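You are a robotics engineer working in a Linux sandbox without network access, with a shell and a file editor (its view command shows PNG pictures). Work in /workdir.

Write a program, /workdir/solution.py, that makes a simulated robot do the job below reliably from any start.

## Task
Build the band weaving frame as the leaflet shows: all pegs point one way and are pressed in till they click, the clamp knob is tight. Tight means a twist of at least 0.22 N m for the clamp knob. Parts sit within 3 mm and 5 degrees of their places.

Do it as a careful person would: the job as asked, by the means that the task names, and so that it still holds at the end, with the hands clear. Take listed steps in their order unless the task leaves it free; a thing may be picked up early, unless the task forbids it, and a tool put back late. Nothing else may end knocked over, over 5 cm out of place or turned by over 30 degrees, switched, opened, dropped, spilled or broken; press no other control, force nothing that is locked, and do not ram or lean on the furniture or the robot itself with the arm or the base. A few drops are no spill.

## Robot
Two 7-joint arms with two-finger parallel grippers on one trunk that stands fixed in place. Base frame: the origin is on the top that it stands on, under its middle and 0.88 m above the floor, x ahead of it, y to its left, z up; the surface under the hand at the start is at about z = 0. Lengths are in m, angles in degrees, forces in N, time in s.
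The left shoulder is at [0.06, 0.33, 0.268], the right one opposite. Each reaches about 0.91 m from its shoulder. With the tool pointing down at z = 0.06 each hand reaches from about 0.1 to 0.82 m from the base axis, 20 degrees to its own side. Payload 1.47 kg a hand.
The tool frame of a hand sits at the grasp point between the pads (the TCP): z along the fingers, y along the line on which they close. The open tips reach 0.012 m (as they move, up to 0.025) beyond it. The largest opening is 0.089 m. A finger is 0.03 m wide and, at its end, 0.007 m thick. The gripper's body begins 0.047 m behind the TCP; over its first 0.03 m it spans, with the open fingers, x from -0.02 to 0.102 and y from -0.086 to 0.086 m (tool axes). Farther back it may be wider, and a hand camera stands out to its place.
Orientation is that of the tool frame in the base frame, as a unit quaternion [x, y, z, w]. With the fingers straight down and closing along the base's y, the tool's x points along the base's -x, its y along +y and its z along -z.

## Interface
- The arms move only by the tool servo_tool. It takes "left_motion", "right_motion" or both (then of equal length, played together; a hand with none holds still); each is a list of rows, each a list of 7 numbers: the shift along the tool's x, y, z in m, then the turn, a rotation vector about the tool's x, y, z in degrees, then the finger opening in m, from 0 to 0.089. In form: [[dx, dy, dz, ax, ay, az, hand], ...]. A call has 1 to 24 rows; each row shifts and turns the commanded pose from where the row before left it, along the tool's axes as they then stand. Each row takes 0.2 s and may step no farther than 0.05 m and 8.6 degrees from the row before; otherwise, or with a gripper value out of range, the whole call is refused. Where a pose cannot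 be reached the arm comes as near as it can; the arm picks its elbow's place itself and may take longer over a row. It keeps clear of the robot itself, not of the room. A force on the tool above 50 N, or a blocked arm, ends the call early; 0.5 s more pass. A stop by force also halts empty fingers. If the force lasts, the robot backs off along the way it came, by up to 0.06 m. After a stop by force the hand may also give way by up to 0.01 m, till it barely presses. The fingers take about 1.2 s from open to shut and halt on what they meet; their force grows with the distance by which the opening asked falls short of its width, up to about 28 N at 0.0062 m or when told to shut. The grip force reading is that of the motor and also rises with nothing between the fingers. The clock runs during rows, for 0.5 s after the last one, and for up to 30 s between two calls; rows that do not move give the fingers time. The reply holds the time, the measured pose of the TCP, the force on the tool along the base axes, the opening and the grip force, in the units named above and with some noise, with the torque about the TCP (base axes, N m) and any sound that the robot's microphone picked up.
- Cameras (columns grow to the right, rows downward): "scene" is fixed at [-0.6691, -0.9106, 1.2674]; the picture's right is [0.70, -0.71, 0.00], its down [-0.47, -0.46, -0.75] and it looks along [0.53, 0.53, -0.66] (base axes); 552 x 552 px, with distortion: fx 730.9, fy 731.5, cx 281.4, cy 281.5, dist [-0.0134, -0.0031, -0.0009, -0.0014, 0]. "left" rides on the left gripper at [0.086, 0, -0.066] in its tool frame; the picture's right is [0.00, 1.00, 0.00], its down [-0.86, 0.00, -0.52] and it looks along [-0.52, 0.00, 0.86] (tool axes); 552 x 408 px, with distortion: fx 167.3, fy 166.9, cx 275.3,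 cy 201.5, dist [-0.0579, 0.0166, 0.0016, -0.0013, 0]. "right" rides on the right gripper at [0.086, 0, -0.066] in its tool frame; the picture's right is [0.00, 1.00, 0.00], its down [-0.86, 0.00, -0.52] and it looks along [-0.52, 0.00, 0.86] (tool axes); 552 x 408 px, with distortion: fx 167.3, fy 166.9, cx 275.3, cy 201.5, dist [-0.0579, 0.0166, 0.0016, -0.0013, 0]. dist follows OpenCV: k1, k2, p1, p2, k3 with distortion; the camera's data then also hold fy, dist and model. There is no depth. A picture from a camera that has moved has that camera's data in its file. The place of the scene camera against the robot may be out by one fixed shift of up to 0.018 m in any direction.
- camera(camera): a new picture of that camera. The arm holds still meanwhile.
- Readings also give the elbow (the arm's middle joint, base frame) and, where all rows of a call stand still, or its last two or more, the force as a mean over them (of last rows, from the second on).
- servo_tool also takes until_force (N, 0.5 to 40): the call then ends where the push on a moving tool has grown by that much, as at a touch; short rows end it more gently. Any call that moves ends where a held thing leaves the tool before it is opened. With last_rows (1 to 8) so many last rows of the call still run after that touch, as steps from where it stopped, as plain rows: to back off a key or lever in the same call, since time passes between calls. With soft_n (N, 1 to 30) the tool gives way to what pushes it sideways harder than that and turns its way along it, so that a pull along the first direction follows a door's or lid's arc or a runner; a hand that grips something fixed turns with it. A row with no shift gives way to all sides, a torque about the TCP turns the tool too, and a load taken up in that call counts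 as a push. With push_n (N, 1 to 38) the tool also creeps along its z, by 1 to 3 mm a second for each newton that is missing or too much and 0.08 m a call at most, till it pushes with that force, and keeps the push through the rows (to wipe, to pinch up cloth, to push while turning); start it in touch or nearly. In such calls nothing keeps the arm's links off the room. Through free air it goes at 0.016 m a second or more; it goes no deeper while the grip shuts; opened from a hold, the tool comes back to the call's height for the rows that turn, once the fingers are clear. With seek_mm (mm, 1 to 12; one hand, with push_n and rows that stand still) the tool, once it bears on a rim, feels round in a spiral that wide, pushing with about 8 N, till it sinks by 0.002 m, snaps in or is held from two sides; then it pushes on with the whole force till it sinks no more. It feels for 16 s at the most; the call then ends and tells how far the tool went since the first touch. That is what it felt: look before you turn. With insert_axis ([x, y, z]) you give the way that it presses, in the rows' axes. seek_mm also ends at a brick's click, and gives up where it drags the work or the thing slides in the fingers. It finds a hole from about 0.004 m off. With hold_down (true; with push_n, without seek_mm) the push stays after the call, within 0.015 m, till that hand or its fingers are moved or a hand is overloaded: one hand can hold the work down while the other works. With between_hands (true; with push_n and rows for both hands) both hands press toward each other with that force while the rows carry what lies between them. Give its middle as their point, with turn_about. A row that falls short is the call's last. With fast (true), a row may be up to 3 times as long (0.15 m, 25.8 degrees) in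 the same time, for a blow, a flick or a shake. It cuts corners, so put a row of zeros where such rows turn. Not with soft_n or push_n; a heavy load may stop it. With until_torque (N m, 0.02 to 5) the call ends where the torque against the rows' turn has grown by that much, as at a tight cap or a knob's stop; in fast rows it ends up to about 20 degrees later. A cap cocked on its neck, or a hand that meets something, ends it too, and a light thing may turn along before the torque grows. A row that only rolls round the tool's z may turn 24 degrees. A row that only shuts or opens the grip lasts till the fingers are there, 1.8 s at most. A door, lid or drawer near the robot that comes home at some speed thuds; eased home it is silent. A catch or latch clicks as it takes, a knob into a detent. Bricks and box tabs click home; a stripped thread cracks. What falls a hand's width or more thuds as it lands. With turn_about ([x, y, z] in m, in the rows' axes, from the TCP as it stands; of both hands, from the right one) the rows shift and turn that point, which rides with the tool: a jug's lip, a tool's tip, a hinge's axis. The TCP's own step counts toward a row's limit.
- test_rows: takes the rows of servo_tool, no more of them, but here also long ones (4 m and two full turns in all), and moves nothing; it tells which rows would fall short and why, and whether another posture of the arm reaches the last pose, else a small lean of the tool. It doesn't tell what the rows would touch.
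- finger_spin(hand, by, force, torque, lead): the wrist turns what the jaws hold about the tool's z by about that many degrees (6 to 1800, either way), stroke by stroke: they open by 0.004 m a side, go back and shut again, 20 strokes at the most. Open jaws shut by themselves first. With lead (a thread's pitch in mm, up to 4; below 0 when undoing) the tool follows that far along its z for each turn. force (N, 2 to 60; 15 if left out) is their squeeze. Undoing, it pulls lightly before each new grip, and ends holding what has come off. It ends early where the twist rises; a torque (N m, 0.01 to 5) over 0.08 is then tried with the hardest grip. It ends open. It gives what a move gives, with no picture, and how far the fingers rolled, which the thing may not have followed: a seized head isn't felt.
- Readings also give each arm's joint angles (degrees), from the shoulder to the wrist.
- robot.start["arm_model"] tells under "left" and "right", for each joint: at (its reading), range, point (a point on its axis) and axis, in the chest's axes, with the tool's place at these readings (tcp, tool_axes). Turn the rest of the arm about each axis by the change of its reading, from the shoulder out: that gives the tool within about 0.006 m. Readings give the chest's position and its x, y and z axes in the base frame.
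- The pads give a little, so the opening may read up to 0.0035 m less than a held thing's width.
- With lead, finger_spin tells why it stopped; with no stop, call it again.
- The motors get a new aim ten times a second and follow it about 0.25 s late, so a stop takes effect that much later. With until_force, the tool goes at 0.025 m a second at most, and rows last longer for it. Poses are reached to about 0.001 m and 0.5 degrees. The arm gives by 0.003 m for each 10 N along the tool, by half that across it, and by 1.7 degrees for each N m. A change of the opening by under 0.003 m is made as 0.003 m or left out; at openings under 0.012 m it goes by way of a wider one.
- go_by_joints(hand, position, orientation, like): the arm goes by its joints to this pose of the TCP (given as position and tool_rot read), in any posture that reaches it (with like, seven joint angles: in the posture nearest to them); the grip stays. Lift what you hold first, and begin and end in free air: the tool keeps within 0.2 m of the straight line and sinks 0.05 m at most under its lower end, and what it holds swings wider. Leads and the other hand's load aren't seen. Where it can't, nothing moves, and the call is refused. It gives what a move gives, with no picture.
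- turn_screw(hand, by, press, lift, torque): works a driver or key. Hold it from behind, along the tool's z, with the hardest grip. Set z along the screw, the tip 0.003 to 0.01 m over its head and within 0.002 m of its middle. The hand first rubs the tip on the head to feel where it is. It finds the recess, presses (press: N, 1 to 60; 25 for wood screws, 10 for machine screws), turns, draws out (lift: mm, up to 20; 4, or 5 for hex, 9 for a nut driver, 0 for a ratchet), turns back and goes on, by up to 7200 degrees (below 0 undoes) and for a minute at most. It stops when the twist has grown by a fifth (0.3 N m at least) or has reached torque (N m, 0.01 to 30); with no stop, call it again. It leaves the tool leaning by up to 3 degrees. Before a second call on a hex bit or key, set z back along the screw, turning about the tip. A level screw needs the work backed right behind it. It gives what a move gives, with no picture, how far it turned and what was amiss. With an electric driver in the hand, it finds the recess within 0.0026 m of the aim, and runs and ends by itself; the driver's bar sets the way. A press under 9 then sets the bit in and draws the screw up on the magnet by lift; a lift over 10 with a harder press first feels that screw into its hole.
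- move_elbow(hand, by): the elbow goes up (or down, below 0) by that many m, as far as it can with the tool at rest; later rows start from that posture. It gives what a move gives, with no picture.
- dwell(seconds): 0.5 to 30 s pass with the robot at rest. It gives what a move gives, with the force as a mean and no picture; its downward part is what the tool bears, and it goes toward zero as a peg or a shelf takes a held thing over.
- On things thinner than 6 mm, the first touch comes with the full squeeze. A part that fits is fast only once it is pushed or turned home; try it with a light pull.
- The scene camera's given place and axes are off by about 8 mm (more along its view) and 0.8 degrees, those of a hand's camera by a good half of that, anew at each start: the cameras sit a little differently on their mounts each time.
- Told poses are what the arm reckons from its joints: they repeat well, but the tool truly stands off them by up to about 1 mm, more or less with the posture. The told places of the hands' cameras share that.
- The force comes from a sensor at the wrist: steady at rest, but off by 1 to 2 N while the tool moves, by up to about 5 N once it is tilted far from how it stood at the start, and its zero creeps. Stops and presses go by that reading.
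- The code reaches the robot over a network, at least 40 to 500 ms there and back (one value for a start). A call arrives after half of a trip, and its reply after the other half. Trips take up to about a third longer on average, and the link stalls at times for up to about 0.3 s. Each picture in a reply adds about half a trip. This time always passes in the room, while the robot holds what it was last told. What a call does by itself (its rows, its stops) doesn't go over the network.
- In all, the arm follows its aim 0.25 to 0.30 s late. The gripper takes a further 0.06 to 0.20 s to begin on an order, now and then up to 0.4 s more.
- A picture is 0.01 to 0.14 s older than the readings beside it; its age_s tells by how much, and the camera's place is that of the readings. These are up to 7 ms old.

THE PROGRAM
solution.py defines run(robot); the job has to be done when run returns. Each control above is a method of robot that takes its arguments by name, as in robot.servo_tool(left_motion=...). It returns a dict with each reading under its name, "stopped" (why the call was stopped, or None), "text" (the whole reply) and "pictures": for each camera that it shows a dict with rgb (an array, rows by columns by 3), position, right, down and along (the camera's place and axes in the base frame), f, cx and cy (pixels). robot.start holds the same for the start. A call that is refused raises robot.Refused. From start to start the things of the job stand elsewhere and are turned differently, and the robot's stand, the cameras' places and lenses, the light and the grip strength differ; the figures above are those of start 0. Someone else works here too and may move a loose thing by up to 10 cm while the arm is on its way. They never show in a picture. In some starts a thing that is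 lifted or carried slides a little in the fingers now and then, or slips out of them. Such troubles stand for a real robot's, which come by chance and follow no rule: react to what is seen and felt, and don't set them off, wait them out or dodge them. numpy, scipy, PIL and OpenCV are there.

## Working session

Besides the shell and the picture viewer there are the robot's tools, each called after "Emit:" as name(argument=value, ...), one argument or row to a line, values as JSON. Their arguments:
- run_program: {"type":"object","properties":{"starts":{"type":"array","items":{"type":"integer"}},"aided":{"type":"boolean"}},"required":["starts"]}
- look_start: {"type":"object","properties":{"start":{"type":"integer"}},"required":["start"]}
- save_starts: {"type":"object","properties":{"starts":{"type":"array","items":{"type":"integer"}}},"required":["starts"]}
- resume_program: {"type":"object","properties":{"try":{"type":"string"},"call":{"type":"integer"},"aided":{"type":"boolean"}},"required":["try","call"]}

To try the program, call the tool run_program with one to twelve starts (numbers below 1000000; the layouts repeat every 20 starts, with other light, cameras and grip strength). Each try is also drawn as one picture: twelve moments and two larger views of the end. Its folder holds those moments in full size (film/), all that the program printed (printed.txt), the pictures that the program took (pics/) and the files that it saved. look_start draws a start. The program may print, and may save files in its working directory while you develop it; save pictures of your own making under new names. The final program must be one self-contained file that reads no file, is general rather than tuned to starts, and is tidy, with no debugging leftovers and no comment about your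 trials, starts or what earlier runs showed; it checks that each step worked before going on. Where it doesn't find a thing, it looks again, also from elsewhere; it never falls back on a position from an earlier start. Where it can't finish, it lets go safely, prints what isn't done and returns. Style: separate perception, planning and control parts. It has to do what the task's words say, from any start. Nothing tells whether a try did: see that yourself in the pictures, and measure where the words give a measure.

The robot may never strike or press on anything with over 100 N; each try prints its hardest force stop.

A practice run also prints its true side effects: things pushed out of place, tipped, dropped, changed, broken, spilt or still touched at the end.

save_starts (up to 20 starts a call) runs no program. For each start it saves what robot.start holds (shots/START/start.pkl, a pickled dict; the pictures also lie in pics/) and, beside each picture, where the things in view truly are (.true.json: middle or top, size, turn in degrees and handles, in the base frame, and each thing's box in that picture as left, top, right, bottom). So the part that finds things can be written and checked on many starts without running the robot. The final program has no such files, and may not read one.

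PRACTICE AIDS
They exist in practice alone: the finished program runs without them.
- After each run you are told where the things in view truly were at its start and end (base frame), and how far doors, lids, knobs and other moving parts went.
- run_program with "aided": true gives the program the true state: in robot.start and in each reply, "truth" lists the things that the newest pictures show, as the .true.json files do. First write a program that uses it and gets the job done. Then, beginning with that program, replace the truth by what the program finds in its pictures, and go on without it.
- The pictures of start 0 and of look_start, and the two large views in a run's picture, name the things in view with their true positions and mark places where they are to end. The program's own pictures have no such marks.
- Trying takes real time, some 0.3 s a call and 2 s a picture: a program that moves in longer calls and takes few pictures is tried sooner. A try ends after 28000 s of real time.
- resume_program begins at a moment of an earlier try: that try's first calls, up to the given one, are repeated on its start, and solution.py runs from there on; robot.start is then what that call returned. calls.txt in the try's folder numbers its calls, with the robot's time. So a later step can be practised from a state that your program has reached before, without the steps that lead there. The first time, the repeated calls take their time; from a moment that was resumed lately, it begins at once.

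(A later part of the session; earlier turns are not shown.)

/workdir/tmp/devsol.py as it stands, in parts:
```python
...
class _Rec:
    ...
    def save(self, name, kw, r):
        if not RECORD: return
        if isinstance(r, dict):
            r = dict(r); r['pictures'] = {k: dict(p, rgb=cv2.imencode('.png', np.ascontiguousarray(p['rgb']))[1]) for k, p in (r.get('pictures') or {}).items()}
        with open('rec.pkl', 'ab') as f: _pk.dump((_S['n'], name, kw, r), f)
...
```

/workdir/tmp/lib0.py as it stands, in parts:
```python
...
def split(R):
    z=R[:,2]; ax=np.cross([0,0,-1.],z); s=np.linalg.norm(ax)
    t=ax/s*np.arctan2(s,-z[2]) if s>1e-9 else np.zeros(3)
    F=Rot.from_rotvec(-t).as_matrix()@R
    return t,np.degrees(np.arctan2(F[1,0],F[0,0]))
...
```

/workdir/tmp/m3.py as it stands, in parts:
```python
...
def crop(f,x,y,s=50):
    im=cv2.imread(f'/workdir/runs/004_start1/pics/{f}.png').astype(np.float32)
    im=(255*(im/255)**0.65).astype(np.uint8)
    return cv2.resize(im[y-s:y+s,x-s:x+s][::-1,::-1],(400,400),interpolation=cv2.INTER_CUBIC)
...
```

View /workdir/tmp/last043.png

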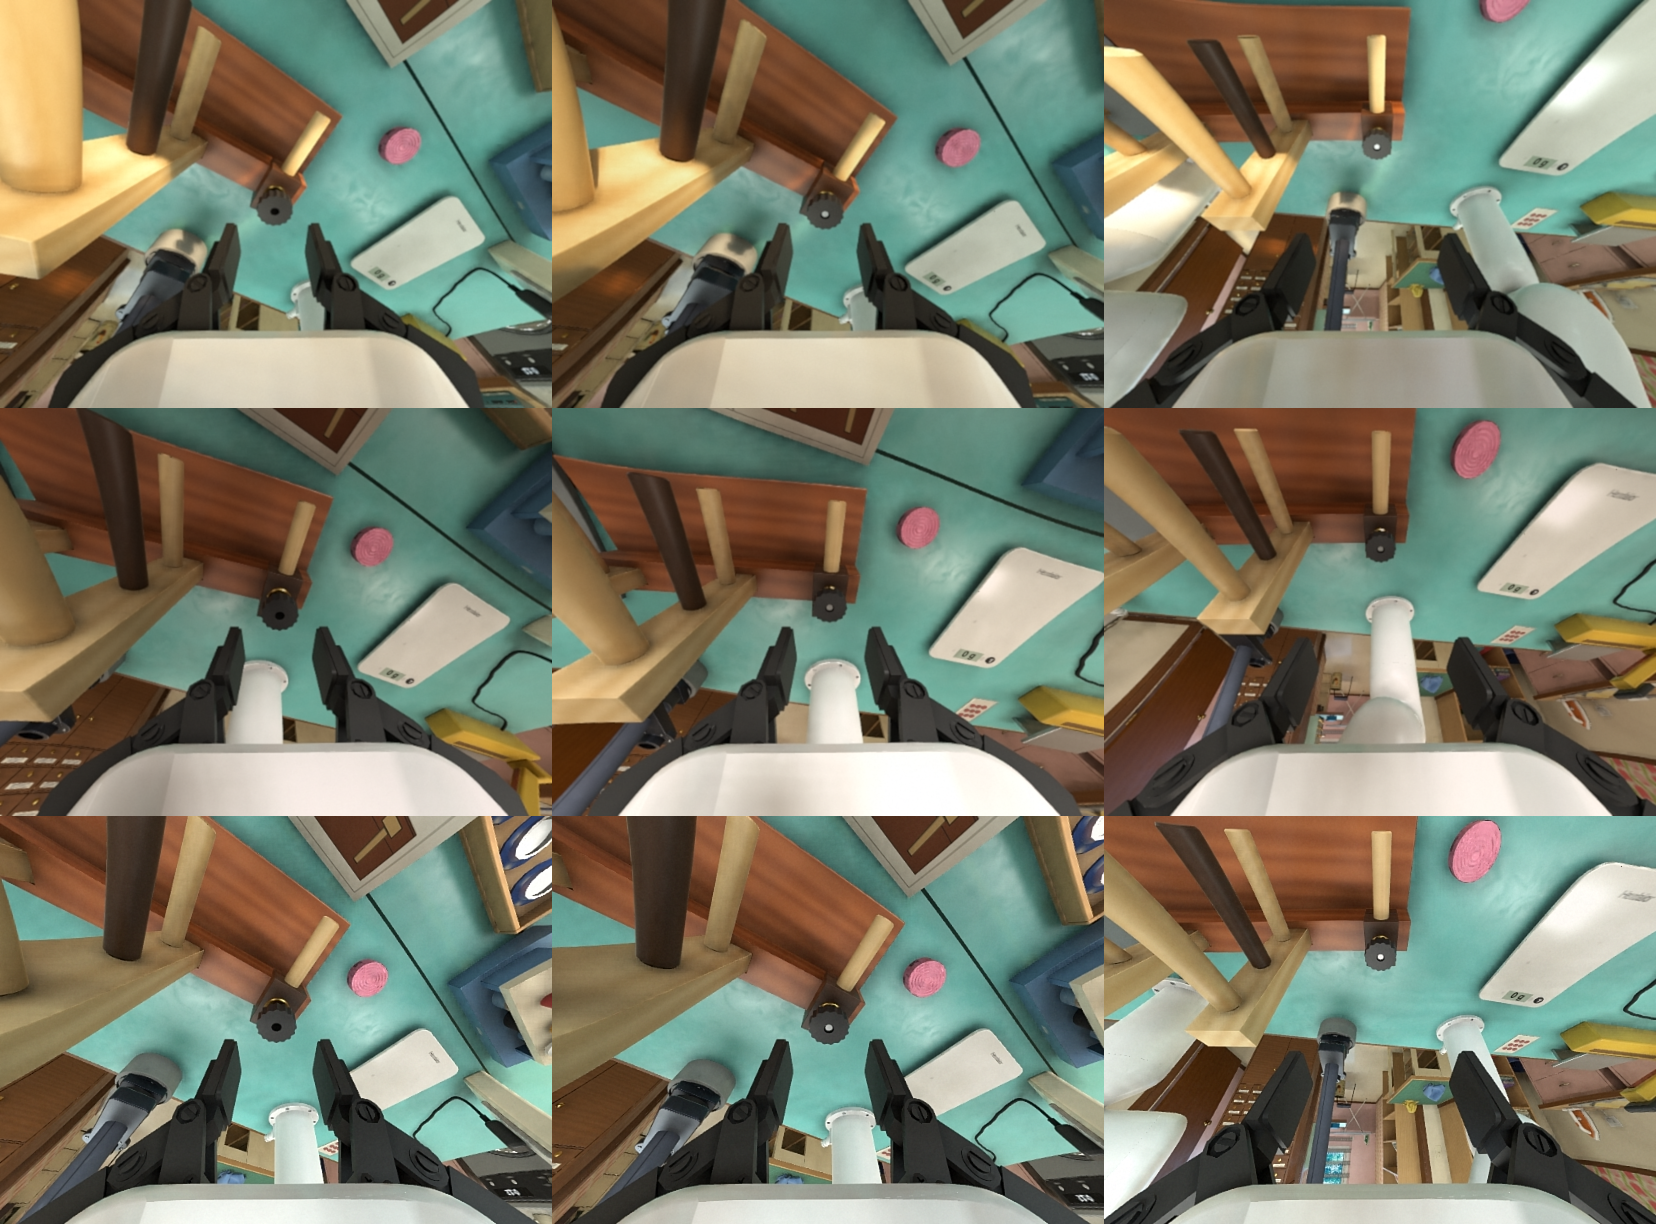

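```bash
cd /workdir; python3 - <<'E'
from PIL import Image
import glob,os
fs=sorted(glob.glob(f'runs/043_start106/pics/*.png'),key=lambda f:int(os.path.basename(f).split('_')[0]))
fs=[f for f in fs if int(os.path.basename(f).split('_')[0])>760]
print([os.path.basename(f) for f in fs])
fs=fs[::max(1,len(fs)//20)][:20]
W=Image.new('RGB',(368*4,272*5))
for i,f in enumerate(fs):
    W.paste(Image.open(f).convert('RGB').resize((368,272)),(368*(i%4),272*(i//4)))
W.save('tmp/last106.png')
E
```

```text
['796_left.png', '798_left.png', '814_left.png', '815_right.png', '870_left.png', '872_left.png', '888_left.png', '889_right.png', '899_right.png', '903_right.png', '905_right.png', '907_right.png', '911_right.png', '914_right.png', '918_right.png', '922_right.png', '936_left.png', '937_right.png', '941_left.png', '942_right.png', '949_left.png', '957_left.png', '959_left.png', '970_left.png', '989_left.png', '993_left.png', '1000_left.png', '1002_left.png', '1014_left.png', '1037_left.png', '1045_left.png', '1050_left.png', '1100_left.png', '1103_left.png']
```

View /workdir/tmp/last106.png

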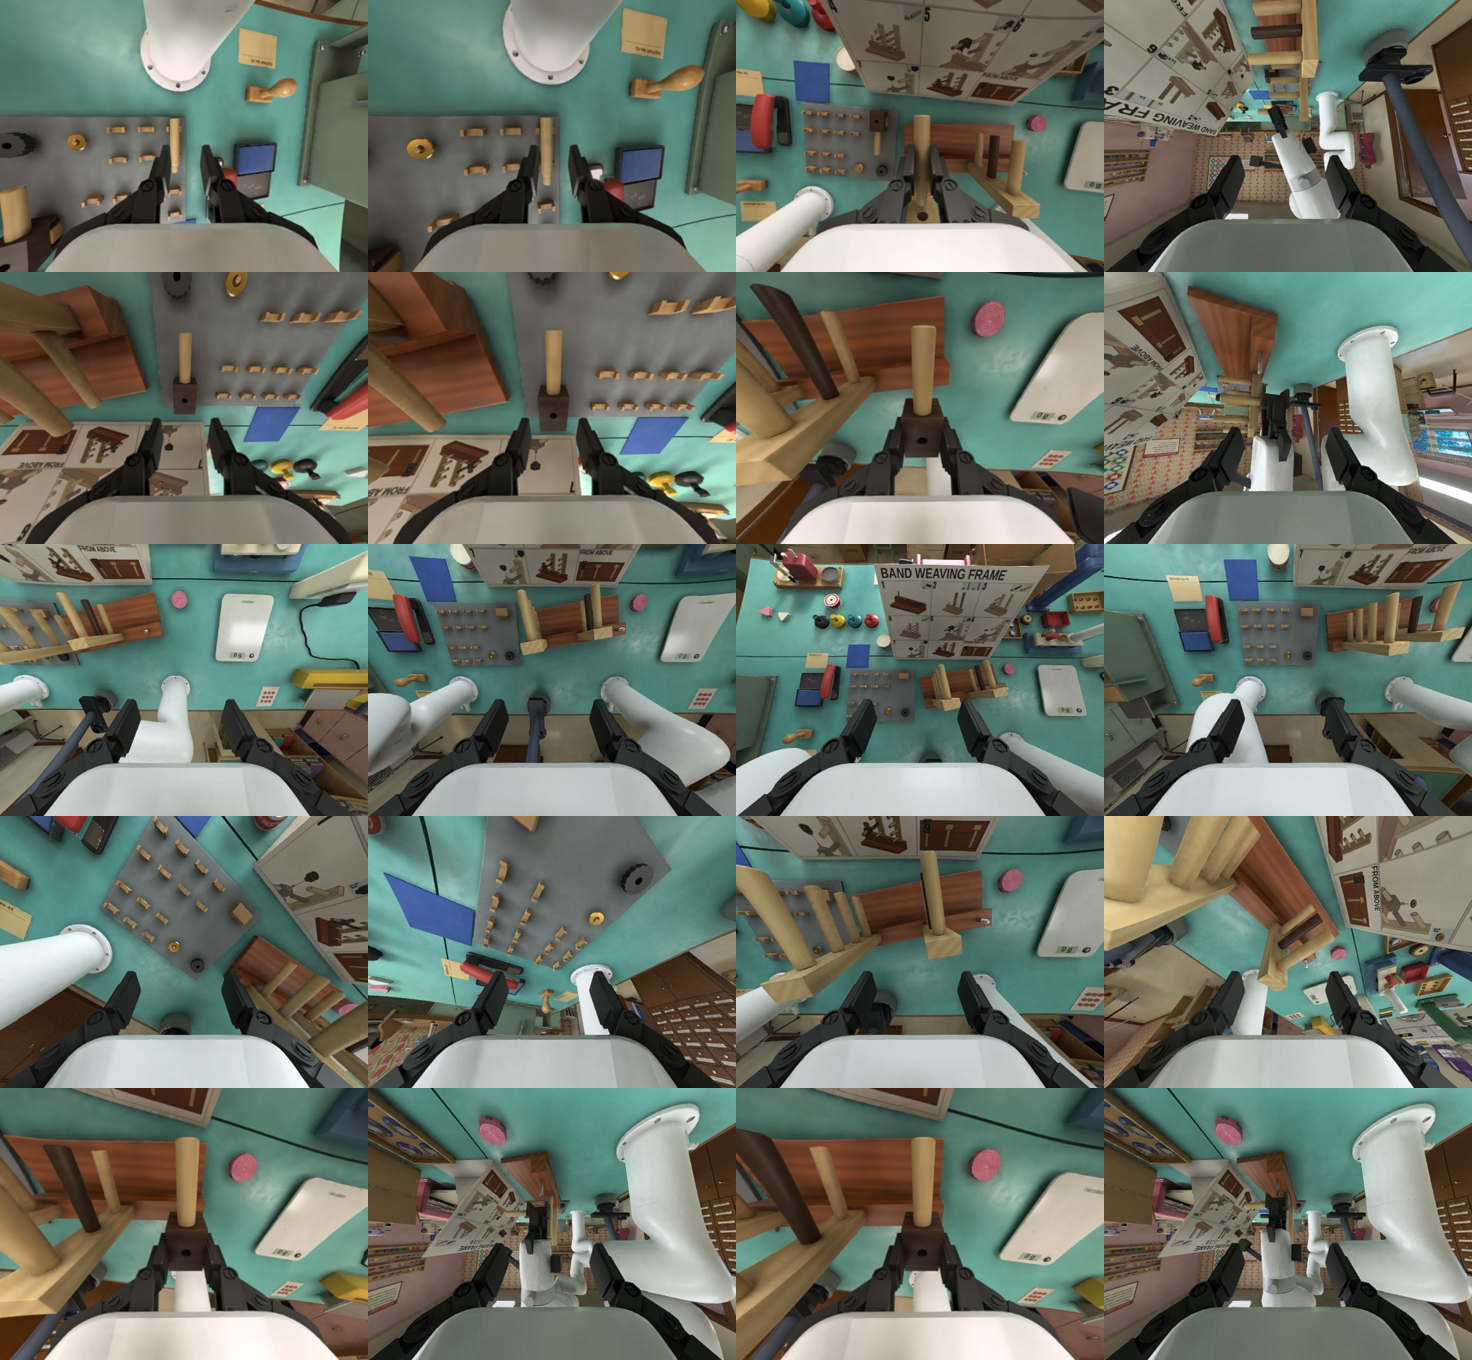

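Emit:
run_program(
  starts=[110,111,112,113,114,115,116,117,118,119],
  aided=false,
)

```text
start 110: the program ran to its end; ended at 1828 s after 1045 calls; force stops 0; side effects: none; picture: runs/044_start110/film.png
truly, at the start (base frame, m): weaving frame base middle [0.248, -0.066, 0.053], turned 180.0 degrees; short frame post middle [0.174, -0.227, 0.01], turned -92.0 degrees; tall frame post middle [0.298, -0.341, 0.01], turned -87.0 degrees; tension block middle [0.312, 0.203, 0.031], turned -90.0 degrees; brass washer middle [0.199, 0.264, 0.019], turned -90.0 degrees; warp peg middle [0.211, 0.415, 0.024], turned -90.0 degrees; dark heddle peg middle [0.211, 0.369, 0.024], turned -90.0 degrees; warp peg middle [0.211, 0.323, 0.024], turned -90.0 degrees; warp peg middle [0.331, 0.414, 0.024], turned -90.0 degrees; warp peg middle [0.331, 0.368, 0.024], turned -90.0 degrees; warp peg middle [0.331, 0.322, 0.024], turned -90.0 degrees; warp peg middle [0.331, 0.276, 0.024], turned -90.0 degrees; clamp knob middle [0.199, 0.194, 0.018], turned -90.0 degrees; stapler arm middle [0.27, 0.508, 0.041], turned to -0.0 degrees (shut 0.0, open 9.0); weaving frame leaflet middle [0.53, 0.045, 0.133], turned -90.0 degrees; stapler middle [0.268, 0.508, 0.016], turned -9.0 degrees
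truly, at the end (base frame, m): weaving frame base middle [0.312, -0.04, 0.053], turned 104.0 degrees; short frame post middle [0.277, -0.069, 0.119], turned 104.0 degrees; tall frame post middle [0.245, 0.062, 0.137], turned 104.0 degrees; tension block middle [0.332, -0.164, 0.066], turned 104.0 degrees; brass washer middle [0.301, -0.171, 0.086], turned -142.0 degrees; warp peg middle [0.287, 0.073, 0.175], turned 104.0 degrees; dark heddle peg middle [0.319, -0.058, 0.136], turned 104.0 degrees; warp peg middle [0.289, 0.073, 0.221], turned 105.0 degrees; warp peg middle [0.32, -0.058, 0.186], turned 104.0 degrees; warp peg middle [0.286, 0.072, 0.129], turned 104.0 degrees; warp peg middle [0.286, 0.072, 0.083], turned 104.0 degrees; warp peg middle [0.318, -0.059, 0.086], turned 104.0 degrees; clamp knob middle [0.301, -0.171, 0.098], turned -131.0 degrees; gummed tape dispenser lever middle [0.155, 0.772, 0.186], turned to -0.0 degrees (shut 0.0, open 65.0); bag sealer plug middle [0.393, -0.67, 0.085], turned -90.0 degrees; stapler arm middle [0.27, 0.508, 0.041], turned to -0.0 degrees (shut 0.0, open 9.0)
truly, parts that move: stapler arm turns from 0 (shut) to 9 (open) degrees: -0 at the start, -0 to -0 on the way, -0 at the end; gummed tape dispenser lever turns from 0 (shut) to 65 (open) degrees: -0 at the start, -0 to -0 on the way, -0 at the end; packing table top center drawer slides from 0 (shut) to 288 (open) mm: 0 at the start, 0 to 0 on the way, 0 at the end; bag sealer arm turns from 20 (shut) to 0 (open) degrees: 20 at the start, 20 to 20 on the way, 20 at the end; kitchen scale tare button slides from 0 (shut) to 2 (open) mm: -0 at the start, -0 to -0 on the way, -0 at the end; mailing carton left flap turns from 0 (shut) to 170 (open) degrees: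 110 at the start, 110 to 110 on the way, 110 at the end
the clamp knob: the clamp knob is not where it was
The frame is built.

start 111: the program ran to its end; ended at 1702 s after 902 calls; force stops 0; side effects: none; picture: runs/044_start111/film.png
truly, at the start (base frame, m): weaving frame base middle [0.304, -0.131, 0.053], turned -74.0 degrees; short frame post middle [0.246, -0.363, 0.01], turned -90.0 degrees; tall frame post middle [0.273, -0.425, 0.01], turned -91.0 degrees; tension block middle [0.32, 0.104, 0.031], turned -89.0 degrees; brass washer middle [0.206, 0.162, 0.019], turned -89.0 degrees; warp peg middle [0.214, 0.313, 0.024], turned -89.0 degrees; dark heddle peg middle [0.215, 0.267, 0.024], turned -89.0 degrees; warp peg middle [0.216, 0.221, 0.024], turned -89.0 degrees; warp peg middle [0.334, 0.315, 0.024], turned -89.0 degrees; warp peg middle [0.335, 0.269, 0.024], turned -89.0 degrees; warp peg middle [0.336, 0.223, 0.024], turned -89.0 degrees; warp peg middle [0.336, 0.177, 0.024], turned -89.0 degrees; clamp knob middle [0.207, 0.092, 0.018], turned -89.0 degrees; weaving frame leaflet middle [0.53, -0.055, 0.133], turned -90.0 degrees; stapler arm middle [0.311, 0.414, 0.041], turned to -0.0 degrees (shut 0.0, open 9.0); mount board card middle [0.45, 0.32, 0.002], turned -90.0 degrees
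truly, at the end (base frame, m): weaving frame base middle [0.311, -0.14, 0.053], turned 100.0 degrees; short frame post middle [0.275, -0.167, 0.119], turned 100.0 degrees; tall frame post middle [0.252, -0.034, 0.137], turned 100.0 degrees; tension block middle [0.322, -0.265, 0.066], turned 100.0 degrees; brass washer middle [0.291, -0.271, 0.086], turned -103.0 degrees; warp peg middle [0.296, -0.026, 0.221], turned 99.0 degrees; dark heddle peg middle [0.317, -0.159, 0.136], turned 99.0 degrees; warp peg middle [0.296, -0.026, 0.175], turned 99.0 degrees; warp peg middle [0.295, -0.026, 0.129], turned 99.0 degrees; warp peg middle [0.294, -0.027, 0.083], turned 99.0 degrees; warp peg middle [0.316, -0.16, 0.086], turned 100.0 degrees; warp peg middle [0.318, -0.159, 0.186], turned 100.0 degrees; clamp knob middle [0.291, -0.271, 0.098], turned -36.0 degrees; gummed tape dispenser lever middle [0.155, 0.672, 0.186], turned to -0.0 degrees (shut 0.0, open 65.0); kitchen scale tare button middle [0.214, -0.625, 0.019], slid to -0.0 (shut 0.0, open 0.002); rubber stamp middle [0.12, 0.51, 0.039], turned -90.0 degrees
truly, parts that move: stapler arm turns from 0 (shut) to 9 (open) degrees: -0 at the start, -0 to -0 on the way, -0 at the end; gummed tape dispenser lever turns from 0 (shut) to 65 (open) degrees: -0 at the start, -0 to -0 on the way, -0 at the end; kitchen scale tare button slides from 0 (shut) to 2 (open) mm: -0 at the start, -0 to -0 on the way, -0 at the end; mailing carton front flap turns from 0 (shut) to 170 (open) degrees: 100 at the start, 100 to 100 on the way, 100 at the end; card embosser crank turns from 0 (shut) to 360 (open) degrees: 0 at the start, 0 to 0 on the way, 0 at the end
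The frame is built.

start 112: the program ran to its end; ended at 2117 s after 1114 calls; force stops 0; side effects: none; picture: runs/044_start112/film.png
truly, at the start (base frame, m): weaving frame base middle [0.24, -0.027, 0.053], turned 172.0 degrees; short frame post middle [0.202, -0.208, 0.01], turned 101.0 degrees; tall frame post middle [0.309, -0.325, 0.01], turned -91.0 degrees; tension block middle [0.322, 0.203, 0.031], turned -90.0 degrees; brass washer middle [0.208, 0.263, 0.019], turned -90.0 degrees; warp peg middle [0.218, 0.413, 0.024], turned -90.0 degrees; dark heddle peg middle [0.218, 0.367, 0.024], turned -90.0 degrees; warp peg middle [0.219, 0.321, 0.024], turned -90.0 degrees; warp peg middle [0.338, 0.414, 0.024], turned -90.0 degrees; warp peg middle [0.338, 0.368, 0.024], turned -90.0 degrees; warp peg middle [0.339, 0.322, 0.024], turned -90.0 degrees; warp peg middle [0.339, 0.276, 0.024], turned -90.0 degrees; clamp knob middle [0.209, 0.193, 0.018], turned -90.0 degrees; weaving frame leaflet middle [0.53, 0.045, 0.133], turned -90.0 degrees; stapler arm middle [0.224, 0.5, 0.041], turned to -0.0 degrees (shut 0.0, open 9.0); stapler middle [0.223, 0.5, 0.016], turned 8.0 degrees
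truly, at the end (base frame, m): weaving frame base middle [0.331, -0.049, 0.053], turned 105.0 degrees; short frame post middle [0.297, -0.079, 0.119], turned 105.0 degrees; tall frame post middle [0.263, 0.052, 0.137], turned 105.0 degrees; tension block middle [0.353, -0.172, 0.066], turned 105.0 degrees; brass washer middle [0.323, -0.181, 0.086], turned -145.0 degrees; warp peg middle [0.305, 0.063, 0.175], turned 105.0 degrees; dark heddle peg middle [0.339, -0.067, 0.136], turned 105.0 degrees; warp peg middle [0.306, 0.064, 0.221], turned 105.0 degrees; warp peg middle [0.34, -0.067, 0.186], turned 105.0 degrees; warp peg middle [0.304, 0.063, 0.129], turned 105.0 degrees; warp peg middle [0.303, 0.063, 0.083], turned 105.0 degrees; warp peg middle [0.338, -0.068, 0.086], turned 105.0 degrees; clamp knob middle [0.323, -0.18, 0.098], turned -136.0 degrees; bag sealer plug middle [0.393, -0.67, 0.085], turned -90.0 degrees; gummed tape roll middle [0.25, 0.85, 0.109], turned -90.0 degrees; kitchen scale tare button middle [0.214, -0.525, 0.019], slid to -0.0 (shut 0.0, open 0.002)
truly, parts that move: stapler arm turns from 0 (shut) to 9 (open) degrees: -0 at the start, -0 to -0 on the way, -0 at the end; gummed tape dispenser lever turns from 0 (shut) to 65 (open) degrees: -0 at the start, -0 to -0 on the way, -0 at the end; kitchen scale tare button slides from 0 (shut) to 2 (open) mm: -0 at the start, -0 to -0 on the way, -0 at the end; mailing carton front flap turns from 0 (shut) to 170 (open) degrees: 100 at the start, 100 to 100 on the way, 100 at the end; card embosser crank turns from 0 (shut) to 360 (open) degrees: 0 at the start, 0 to 0 on the way, 0 at the end; mailing carton left flap turns from 0 (shut) to 170 (open) degrees: 110 at the start, 110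 to 110 on the way, 110 at the end; bag sealer arm turns from 20 (shut) to 0 (open) degrees: 20 at the start, 20 to 20 on the way, 20 at the end
the short post: the right arm finds no clear way
The frame is built.

start 113: the program ran to its end; ended at 2361 s after 1461 calls; force stops 0; side effects: none; picture: runs/044_start113/film.png
truly, at the start (base frame, m): weaving frame base middle [0.257, 0.058, 0.053], turned 94.0 degrees; short frame post middle [0.179, -0.146, 0.01], turned -94.0 degrees; tall frame post middle [0.275, -0.245, 0.01], turned -92.0 degrees; tension block middle [0.309, 0.319, 0.031], turned -94.0 degrees; brass washer middle [0.199, 0.386, 0.019], turned -94.0 degrees; warp peg middle [0.22, 0.535, 0.024], turned -94.0 degrees; dark heddle peg middle [0.217, 0.489, 0.024], turned -94.0 degrees; warp peg middle [0.214, 0.444, 0.024], turned -94.0 degrees; warp peg middle [0.339, 0.528, 0.024], turned -94.0 degrees; warp peg middle [0.337, 0.482, 0.024], turned -94.0 degrees; warp peg middle [0.334, 0.436, 0.024], turned -94.0 degrees; warp peg middle [0.331, 0.39, 0.024], turned -94.0 degrees; clamp knob middle [0.195, 0.316, 0.018], turned -94.0 degrees; gummed tape dispenser lever middle [0.155, 0.872, 0.186], turned to -0.0 degrees (shut 0.0, open 65.0); weaving frame leaflet middle [0.53, 0.145, 0.133], turned -90.0 degrees; rubber stamp middle [0.12, 0.71, 0.039], turned -90.0 degrees
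truly, at the end (base frame, m): weaving frame base middle [0.311, 0.08, 0.053], turned 99.0 degrees; short frame post middle [0.274, 0.054, 0.119], turned 99.0 degrees; tall frame post middle [0.254, 0.187, 0.137], turned 99.0 degrees; tension block middle [0.321, -0.046, 0.066], turned 99.0 degrees; brass washer middle [0.289, -0.05, 0.086], turned 167.0 degrees; warp peg middle [0.316, 0.06, 0.086], turned 99.0 degrees; dark heddle peg middle [0.317, 0.06, 0.136], turned 99.0 degrees; warp peg middle [0.299, 0.194, 0.221], turned 98.0 degrees; warp peg middle [0.295, 0.194, 0.083], turned 99.0 degrees; warp peg middle [0.318, 0.06, 0.186], turned 98.0 degrees; warp peg middle [0.296, 0.194, 0.129], turned 99.0 degrees; warp peg middle [0.297, 0.194, 0.175], turned 99.0 degrees; clamp knob middle [0.289, -0.05, 0.098], turned 173.0 degrees; bag sealer arm middle [0.11, -0.784, 0.141], turned to 20.0 degrees (shut 20.0, open 0.0); gummed tape dispenser lever middle [0.155, 0.872, 0.186], turned to -0.0 degrees (shut 0.0, open 65.0); stapler arm middle [0.258, 0.613, 0.041], turned to -0.0 degrees (shut 0.0, open 9.0)
truly, parts that move: gummed tape dispenser lever turns from 0 (shut) to 65 (open) degrees: -0 at the start, -0 to -0 on the way, -0 at the end; mailing carton front flap turns from 0 (shut) to 170 (open) degrees: 100 at the start, 100 to 100 on the way, 100 at the end; stapler arm turns from 0 (shut) to 9 (open) degrees: -0 at the start, -0 to -0 on the way, -0 at the end; kitchen scale tare button slides from 0 (shut) to 2 (open) mm: -0 at the start, -0 to -0 on the way, -0 at the end; bag sealer arm turns from 20 (shut) to 0 (open) degrees: 20 at the start, 20 to 20 on the way, 20 at the end; packing table top center drawer slides from 0 (shut) to 288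 (open) mm: 0 at the start, 0 to 0 on the way, 0 at the end
peg 4 of the tall post: the warp peg slipped out of the left hand
peg 4 of the tall post: the warp peg slipped out of the left hand
the tension block: the tension block slipped out of the left hand
the washer: the washer does not go over the stud
The frame is built.

start 114: the program ran to its end; ended at 2032 s after 972 calls; force stops 0; side effects: none; picture: runs/044_start114/film.png
truly, at the start (base frame, m): weaving frame base middle [0.284, 0.063, 0.053], turned -85.0 degrees; short frame post middle [0.242, -0.145, 0.01], turned -85.0 degrees; tall frame post middle [0.212, -0.236, 0.01], turned -97.0 degrees; tension block middle [0.329, 0.317, 0.027], turned 90.0 degrees; brass washer middle [0.194, 0.364, 0.019], turned -87.0 degrees; warp peg middle [0.198, 0.515, 0.024], turned -87.0 degrees; dark heddle peg middle [0.2, 0.469, 0.024], turned -87.0 degrees; warp peg middle [0.202, 0.423, 0.024], turned -87.0 degrees; warp peg middle [0.318, 0.52, 0.024], turned -87.0 degrees; warp peg middle [0.32, 0.475, 0.024], turned -87.0 degrees; warp peg middle [0.322, 0.429, 0.024], turned -87.0 degrees; warp peg middle [0.324, 0.383, 0.024], turned -87.0 degrees; clamp knob middle [0.197, 0.294, 0.018], turned -87.0 degrees; gummed tape dispenser lever middle [0.155, 0.872, 0.186], turned to -0.0 degrees (shut 0.0, open 65.0); weaving frame leaflet middle [0.53, 0.145, 0.133], turned -90.0 degrees; rubber stamp middle [0.12, 0.71, 0.039], turned -90.0 degrees
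truly, at the end (base frame, m): weaving frame base middle [0.29, 0.07, 0.053], turned 89.0 degrees; short frame post middle [0.249, 0.051, 0.119], turned 89.0 degrees; tall frame post middle [0.251, 0.186, 0.137], turned 89.0 degrees; tension block middle [0.277, -0.055, 0.066], turned 89.0 degrees; brass washer middle [0.245, -0.054, 0.086], turned -148.0 degrees; warp peg middle [0.293, 0.05, 0.186], turned 89.0 degrees; dark heddle peg middle [0.292, 0.05, 0.136], turned 89.0 degrees; warp peg middle [0.296, 0.185, 0.221], turned 89.0 degrees; warp peg middle [0.295, 0.185, 0.129], turned 89.0 degrees; warp peg middle [0.292, 0.05, 0.086], turned 90.0 degrees; warp peg middle [0.293, 0.185, 0.083], turned 89.0 degrees; warp peg middle [0.295, 0.185, 0.175], turned 89.0 degrees; clamp knob middle [0.246, -0.054, 0.098], turned 162.0 degrees; bag sealer arm middle [0.11, -0.784, 0.141], turned to 20.0 degrees (shut 20.0, open 0.0); gummed tape dispenser lever middle [0.155, 0.872, 0.186], turned to -0.0 degrees (shut 0.0, open 65.0); bag sealer plug middle [0.393, -0.57, 0.085], turned -90.0 degrees
truly, parts that move: gummed tape dispenser lever turns from 0 (shut) to 65 (open) degrees: -0 at the start, -0 to -0 on the way, -0 at the end; stapler arm turns from 0 (shut) to 9 (open) degrees: -0 at the start, -0 to -0 on the way, -0 at the end; mailing carton front flap turns from 0 (shut) to 170 (open) degrees: 100 at the start, 100 to 100 on the way, 100 at the end; kitchen scale tare button slides from 0 (shut) to 2 (open) mm: -0 at the start, -0 to -0 on the way, -0 at the end; bag sealer arm turns from 20 (shut) to 0 (open) degrees: 20 at the start, 20 to 20 on the way, 20 at the end
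The frame is built.

start 115: the program ran to its end; ended at 1603 s after 933 calls; force stops 0; side effects: none; picture: runs/044_start115/film.png
truly, at the start (base frame, m): weaving frame base middle [0.239, 0.064, 0.053], turned -119.0 degrees; short frame post middle [0.23, -0.155, 0.01], turned -89.0 degrees; tall frame post middle [0.22, -0.227, 0.01], turned -93.0 degrees; tension block middle [0.323, 0.31, 0.031], turned -90.0 degrees; brass washer middle [0.21, 0.37, 0.019], turned -90.0 degrees; warp peg middle [0.221, 0.521, 0.024], turned -90.0 degrees; dark heddle peg middle [0.221, 0.475, 0.024], turned -90.0 degrees; warp peg middle [0.221, 0.429, 0.024], turned -90.0 degrees; warp peg middle [0.341, 0.521, 0.024], turned -90.0 degrees; warp peg middle [0.341, 0.475, 0.024], turned -90.0 degrees; warp peg middle [0.341, 0.429, 0.024], turned -90.0 degrees; warp peg middle [0.341, 0.383, 0.024], turned -90.0 degrees; clamp knob middle [0.21, 0.3, 0.018], turned -90.0 degrees; weaving frame leaflet middle [0.53, 0.145, 0.133], turned -90.0 degrees; mailing carton front flap middle [0.686, -0.138, 0.139], turned to 100.0 degrees (shut 0.0, open 170.0); button blank middle [0.566, -0.103, 0.009], turned 90.0 degrees
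truly, at the end (base frame, m): weaving frame base middle [0.312, 0.069, 0.053], turned 94.0 degrees; short frame post middle [0.273, 0.046, 0.119], turned 94.0 degrees; tall frame post middle [0.263, 0.181, 0.137], turned 94.0 degrees; tension block middle [0.311, -0.057, 0.066], turned 95.0 degrees; brass washer middle [0.28, -0.058, 0.086], turned -145.0 degrees; warp peg middle [0.305, 0.184, 0.083], turned 95.0 degrees; dark heddle peg middle [0.316, 0.049, 0.136], turned 95.0 degrees; warp peg middle [0.308, 0.184, 0.221], turned 94.0 degrees; warp peg middle [0.315, 0.049, 0.086], turned 94.0 degrees; warp peg middle [0.318, 0.05, 0.186], turned 94.0 degrees; warp peg middle [0.306, 0.184, 0.129], turned 94.0 degrees; warp peg middle [0.307, 0.184, 0.175], turned 94.0 degrees; clamp knob middle [0.28, -0.059, 0.098], turned -161.0 degrees; bag sealer arm middle [0.11, -0.784, 0.141], turned to 20.0 degrees (shut 20.0, open 0.0); bag sealer plug middle [0.393, -0.57, 0.085], turned -90.0 degrees; stapler arm middle [0.327, 0.61, 0.041], turned to -0.0 degrees (shut 0.0, open 9.0)
truly, parts that move: mailing carton front flap turns from 0 (shut) to 170 (open) degrees: 100 at the start, 100 to 100 on the way, 100 at the end; stapler arm turns from 0 (shut) to 9 (open) degrees: -0 at the start, -0 to -0 on the way, -0 at the end; kitchen scale tare button slides from 0 (shut) to 2 (open) mm: -0 at the start, -0 to -0 on the way, -0 at the end; gummed tape dispenser lever turns from 0 (shut) to 65 (open) degrees: -0 at the start, -0 to -0 on the way, -0 at the end; bag sealer arm turns from 20 (shut) to 0 (open) degrees: 20 at the start, 20 to 20 on the way, 20 at the end
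setting the base before the robot: the pictures of the base do not agree
The frame is built.

start 116: the program ran to its end; ended at 1659 s after 946 calls; force stops 0; side effects: none; picture: runs/044_start116/film.png
truly, at the start (base frame, m): weaving frame base middle [0.246, 0.053, 0.053], turned -176.0 degrees; short frame post middle [0.184, -0.149, 0.01], turned -93.0 degrees; tall frame post middle [0.22, -0.237, 0.01], turned -85.0 degrees; tension block middle [0.317, 0.317, 0.031], turned -91.0 degrees; brass washer middle [0.206, 0.38, 0.019], turned -91.0 degrees; warp peg middle [0.22, 0.53, 0.024], turned -91.0 degrees; dark heddle peg middle [0.219, 0.484, 0.024], turned -91.0 degrees; warp peg middle [0.218, 0.438, 0.024], turned -91.0 degrees; warp peg middle [0.34, 0.527, 0.024], turned -91.0 degrees; warp peg middle [0.339, 0.481, 0.024], turned -91.0 degrees; warp peg middle [0.338, 0.435, 0.024], turned -91.0 degrees; warp peg middle [0.337, 0.389, 0.024], turned -91.0 degrees; clamp knob middle [0.204, 0.31, 0.018], turned -91.0 degrees; gummed tape dispenser lever middle [0.155, 0.872, 0.186], turned to -0.0 degrees (shut 0.0, open 65.0); rubber stamp middle [0.12, 0.71, 0.039], turned -90.0 degrees; weaving frame leaflet middle [0.53, 0.145, 0.133], turned -90.0 degrees
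truly, at the end (base frame, m): weaving frame base middle [0.313, 0.081, 0.053], turned 98.0 degrees; short frame post middle [0.276, 0.056, 0.119], turned 98.0 degrees; tall frame post middle [0.257, 0.189, 0.137], turned 98.0 degrees; tension block middle [0.322, -0.044, 0.066], turned 98.0 degrees; brass washer middle [0.29, -0.048, 0.086], turned -161.0 degrees; warp peg middle [0.319, 0.062, 0.086], turned 99.0 degrees; dark heddle peg middle [0.319, 0.062, 0.136], turned 99.0 degrees; warp peg middle [0.301, 0.196, 0.221], turned 98.0 degrees; warp peg middle [0.32, 0.062, 0.186], turned 98.0 degrees; warp peg middle [0.299, 0.195, 0.083], turned 99.0 degrees; warp peg middle [0.299, 0.195, 0.129], turned 98.0 degrees; warp peg middle [0.3, 0.196, 0.175], turned 98.0 degrees; clamp knob middle [0.29, -0.048, 0.098], turned -150.0 degrees; bag sealer arm middle [0.11, -0.784, 0.141], turned to 20.0 degrees (shut 20.0, open 0.0); stapler arm middle [0.261, 0.605, 0.041], turned to -0.0 degrees (shut 0.0, open 9.0); bag sealer plug middle [0.393, -0.57, 0.085], turned -90.0 degrees
truly, parts that move: gummed tape dispenser lever turns from 0 (shut) to 65 (open) degrees: -0 at the start, -0 to -0 on the way, -0 at the end; mailing carton front flap turns from 0 (shut) to 170 (open) degrees: 100 at the start, 100 to 100 on the way, 100 at the end; stapler arm turns from 0 (shut) to 9 (open) degrees: -0 at the start, -0 to -0 on the way, -0 at the end; kitchen scale tare button slides from 0 (shut) to 2 (open) mm: -0 at the start, -0 to -0 on the way, -0 at the end; card embosser crank turns from 0 (shut) to 360 (open) degrees: 0 at the start, 0 to 0 on the way, 0 at the end; bag sealer arm turns from 20 (shut) to 0 (open) degrees: 20 at the start, 20 to 20 on the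 way, 20 at the end
the short post: the base is not where it was
The frame is built.

start 117: the program ran to its end; ended at 1905 s after 937 calls; force stops 0; side effects: none; picture: runs/044_start117/film.png
truly, at the start (base frame, m): weaving frame base middle [0.244, -0.068, 0.053], turned 0.0 degrees; short frame post middle [0.187, -0.215, 0.01], turned -82.0 degrees; tall frame post middle [0.27, -0.325, 0.01], turned -82.0 degrees; tension block middle [0.316, 0.124, 0.018], turned 38.0 degrees; brass washer middle [0.21, 0.27, 0.019], turned -90.0 degrees; warp peg middle [0.221, 0.421, 0.024], turned -90.0 degrees; dark heddle peg middle [0.221, 0.375, 0.024], turned -90.0 degrees; warp peg middle [0.221, 0.329, 0.024], turned -90.0 degrees; warp peg middle [0.341, 0.421, 0.024], turned -90.0 degrees; warp peg middle [0.341, 0.375, 0.024], turned -90.0 degrees; warp peg middle [0.341, 0.329, 0.024], turned -90.0 degrees; warp peg middle [0.341, 0.283, 0.024], turned -90.0 degrees; clamp knob middle [0.21, 0.2, 0.018], turned -90.0 degrees; weaving frame leaflet middle [0.53, 0.045, 0.133], turned -90.0 degrees; mount board card middle [0.45, 0.42, 0.002], turned -90.0 degrees; stapler arm middle [0.23, 0.49, 0.041], turned to -0.0 degrees (shut 0.0, open 9.0)
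truly, at the end (base frame, m): weaving frame base middle [0.311, -0.069, 0.053], turned 115.0 degrees; short frame post middle [0.283, -0.104, 0.119], turned 115.0 degrees; tall frame post middle [0.227, 0.019, 0.137], turned 115.0 degrees; tension block middle [0.355, -0.186, 0.066], turned 115.0 degrees; warp peg middle [0.267, 0.037, 0.175], turned 115.0 degrees; dark heddle peg middle [0.322, -0.085, 0.136], turned 115.0 degrees; warp peg middle [0.268, 0.038, 0.221], turned 114.0 degrees; warp peg middle [0.266, 0.037, 0.129], turned 115.0 degrees; warp peg middle [0.323, -0.085, 0.186], turned 115.0 degrees; warp peg middle [0.265, 0.037, 0.083], turned 114.0 degrees; warp peg middle [0.321, -0.086, 0.086], turned 114.0 degrees; clamp knob middle [0.326, -0.2, 0.098], turned -141.0 degrees; bag sealer plug middle [0.393, -0.67, 0.085], turned -90.0 degrees; stapler arm middle [0.23, 0.49, 0.041], turned to -0.0 degrees (shut 0.0, open 9.0); gummed tape roll middle [0.25, 0.85, 0.109], turned -90.0 degrees; rubber stamp middle [0.12, 0.61, 0.039], turned -90.0 degrees
truly, parts that move: stapler arm turns from 0 (shut) to 9 (open) degrees: -0 at the start, -0 to -0 on the way, -0 at the end; gummed tape dispenser lever turns from 0 (shut) to 65 (open) degrees: -0 at the start, -0 to -0 on the way, -0 at the end; mailing carton left flap turns from 0 (shut) to 170 (open) degrees: 110 at the start, 110 to 110 on the way, 110 at the end; mailing carton front flap turns from 0 (shut) to 170 (open) degrees: 100 at the start, 100 to 100 on the way, 100 at the end; kitchen scale tare button slides from 0 (shut) to 2 (open) mm: -0 at the start, -0 to -0 on the way, -0 at the end; bag sealer arm turns from 20 (shut) to 0 (open) degrees: 20 at the start, 20 to 20 on the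 way, 20 at the end; card embosser crank turns from 0 (shut) to 360 (open) degrees: 0 at the start, 0 to 0 on the way, 0 at the end
The frame is built.

start 118: the program ran to its end; ended at 1526 s after 869 calls; force stops 0; side effects: none; picture: runs/044_start118/film.png
truly, at the start (base frame, m): weaving frame base middle [0.248, 0.1, 0.053], turned 5.0 degrees; short frame post middle [0.208, -0.114, 0.01], turned 93.0 degrees; tall frame post middle [0.215, -0.201, 0.01], turned -77.0 degrees; tension block middle [0.326, 0.284, 0.027], turned 81.0 degrees; brass washer middle [0.21, 0.37, 0.019], turned -90.0 degrees; warp peg middle [0.221, 0.521, 0.024], turned -90.0 degrees; dark heddle peg middle [0.221, 0.475, 0.024], turned -90.0 degrees; warp peg middle [0.221, 0.429, 0.024], turned -90.0 degrees; warp peg middle [0.341, 0.521, 0.024], turned -90.0 degrees; warp peg middle [0.341, 0.475, 0.024], turned -90.0 degrees; warp peg middle [0.341, 0.429, 0.024], turned -90.0 degrees; warp peg middle [0.341, 0.383, 0.024], turned -90.0 degrees; clamp knob middle [0.21, 0.3, 0.018], turned -90.0 degrees; gummed tape dispenser lever middle [0.155, 0.872, 0.186], turned to -0.0 degrees (shut 0.0, open 65.0); weaving frame leaflet middle [0.53, 0.145, 0.133], turned -90.0 degrees; rubber stamp middle [0.12, 0.71, 0.039], turned -90.0 degrees
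truly, at the end (base frame, m): weaving frame base middle [0.312, 0.092, 0.053], turned 89.0 degrees; short frame post middle [0.271, 0.072, 0.119], turned 89.0 degrees; tall frame post middle [0.273, 0.207, 0.137], turned 89.0 degrees; tension block middle [0.299, -0.033, 0.066], turned 89.0 degrees; warp peg middle [0.314, 0.072, 0.086], turned 89.0 degrees; dark heddle peg middle [0.315, 0.072, 0.136], turned 89.0 degrees; warp peg middle [0.318, 0.206, 0.221], turned 89.0 degrees; warp peg middle [0.316, 0.072, 0.186], turned 89.0 degrees; warp peg middle [0.316, 0.206, 0.083], turned 89.0 degrees; warp peg middle [0.316, 0.206, 0.129], turned 89.0 degrees; warp peg middle [0.317, 0.206, 0.175], turned 89.0 degrees; clamp knob middle [0.268, -0.033, 0.098], turned 136.0 degrees; bag sealer arm middle [0.11, -0.784, 0.141], turned to 20.0 degrees (shut 20.0, open 0.0); stapler arm middle [0.257, 0.589, 0.041], turned to -0.0 degrees (shut 0.0, open 9.0); bag sealer plug middle [0.393, -0.57, 0.085], turned -90.0 degrees; stapler middle [0.256, 0.589, 0.016], turned 3.0 degrees
truly, parts that move: gummed tape dispenser lever turns from 0 (shut) to 65 (open) degrees: -0 at the start, -0 to -0 on the way, -0 at the end; stapler arm turns from 0 (shut) to 9 (open) degrees: -0 at the start, -0 to -0 on the way, -0 at the end; kitchen scale tare button slides from 0 (shut) to 2 (open) mm: -0 at the start, -0 to -0 on the way, -0 at the end; packing table top center drawer slides from 0 (shut) to 288 (open) mm: 0 at the start, 0 to 0 on the way, 0 at the end; bag sealer arm turns from 20 (shut) to 0 (open) degrees: 20 at the start, 20 to 20 on the way, 20 at the end; mailing carton front flap turns from 0 (shut) to 170 (open) degrees: 100 at the start, 100 to 100 on the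 way, 100 at the end
The frame is built.

start 119: the program ran to its end; ended at 1851 s after 932 calls; force stops 0; side effects: none; picture: runs/044_start119/film.png
truly, at the start (base frame, m): weaving frame base middle [0.276, -0.029, 0.053], turned -102.0 degrees; short frame post middle [0.223, -0.27, 0.01], turned -90.0 degrees; tall frame post middle [0.322, -0.341, 0.01], turned -85.0 degrees; tension block middle [0.314, 0.219, 0.031], turned -89.0 degrees; brass washer middle [0.2, 0.278, 0.019], turned -89.0 degrees; warp peg middle [0.21, 0.429, 0.024], turned -89.0 degrees; dark heddle peg middle [0.21, 0.383, 0.024], turned -89.0 degrees; warp peg middle [0.211, 0.337, 0.024], turned -89.0 degrees; warp peg middle [0.33, 0.43, 0.024], turned -89.0 degrees; warp peg middle [0.33, 0.384, 0.024], turned -89.0 degrees; warp peg middle [0.331, 0.338, 0.024], turned -89.0 degrees; warp peg middle [0.331, 0.292, 0.024], turned -89.0 degrees; clamp knob middle [0.201, 0.208, 0.018], turned -89.0 degrees; weaving frame leaflet middle [0.53, 0.045, 0.133], turned -90.0 degrees; mount board card middle [0.45, 0.42, 0.002], turned -90.0 degrees; stapler arm middle [0.256, 0.507, 0.041], turned to -0.0 degrees (shut 0.0, open 9.0)
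truly, at the end (base frame, m): weaving frame base middle [0.312, -0.019, 0.053], turned 100.0 degrees; short frame post middle [0.275, -0.046, 0.119], turned 100.0 degrees; tall frame post middle [0.252, 0.087, 0.137], turned 100.0 degrees; tension block middle [0.323, -0.144, 0.066], turned 100.0 degrees; warp peg middle [0.295, 0.094, 0.129], turned 100.0 degrees; dark heddle peg middle [0.318, -0.039, 0.136], turned 100.0 degrees; warp peg middle [0.297, 0.095, 0.221], turned 100.0 degrees; warp peg middle [0.296, 0.094, 0.175], turned 100.0 degrees; warp peg middle [0.319, -0.038, 0.186], turned 100.0 degrees; warp peg middle [0.294, 0.094, 0.083], turned 99.0 degrees; warp peg middle [0.317, -0.039, 0.086], turned 100.0 degrees; clamp knob middle [0.292, -0.15, 0.098], turned -171.0 degrees; gummed tape dispenser lever middle [0.155, 0.772, 0.186], turned to -0.0 degrees (shut 0.0, open 65.0); bag sealer plug middle [0.393, -0.67, 0.085], turned -90.0 degrees; stapler arm middle [0.256, 0.507, 0.041], turned to -0.0 degrees (shut 0.0, open 9.0); gummed tape roll middle [0.25, 0.85, 0.109], turned -90.0 degrees
truly, parts that move: stapler arm turns from 0 (shut) to 9 (open) degrees: -0 at the start, -0 to -0 on the way, -0 at the end; gummed tape dispenser lever turns from 0 (shut) to 65 (open) degrees: -0 at the start, -0 to -0 on the way, -0 at the end; kitchen scale tare button slides from 0 (shut) to 2 (open) mm: -0 at the start, -0 to -0 on the way, -0 at the end; mailing carton front flap turns from 0 (shut) to 170 (open) degrees: 100 at the start, 100 to 100 on the way, 100 at the end; bag sealer arm turns from 20 (shut) to 0 (open) degrees: 20 at the start, 20 to 20 on the way, 20 at the end
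The frame is built.
```

```bash
cd /workdir; cmp solution.py tmp/sol_043.py && echo "same as tested"; grep -nE "open\(|pickle|truth|np\.load|imread|imwrite" solution.py | head; python3 - <<'E'
from PIL import Image, ImageDraw
import glob,os
W=Image.new('RGB',(440*4,400*3))
for i,s in enumerate(range(110,120)):
    fs=sorted(glob.glob(f'runs/044_start{s}/pics/*.png'),key=lambda f:int(os.path.basename(f).split('_')[0]))
    im=Image.open(fs[-1]).convert('RGB').crop((110,10,330,210)).resize((440,400),Image.LANCZOS)
    ImageDraw.Draw(im).text((5,5),f'{s} {os.path.basename(fs[-1])}',fill=(255,255,0))
    W.paste(im,(440*(i%4),400*(i//4)))
W.save('tmp/last044.png')
E
```

```text
same as tested
```

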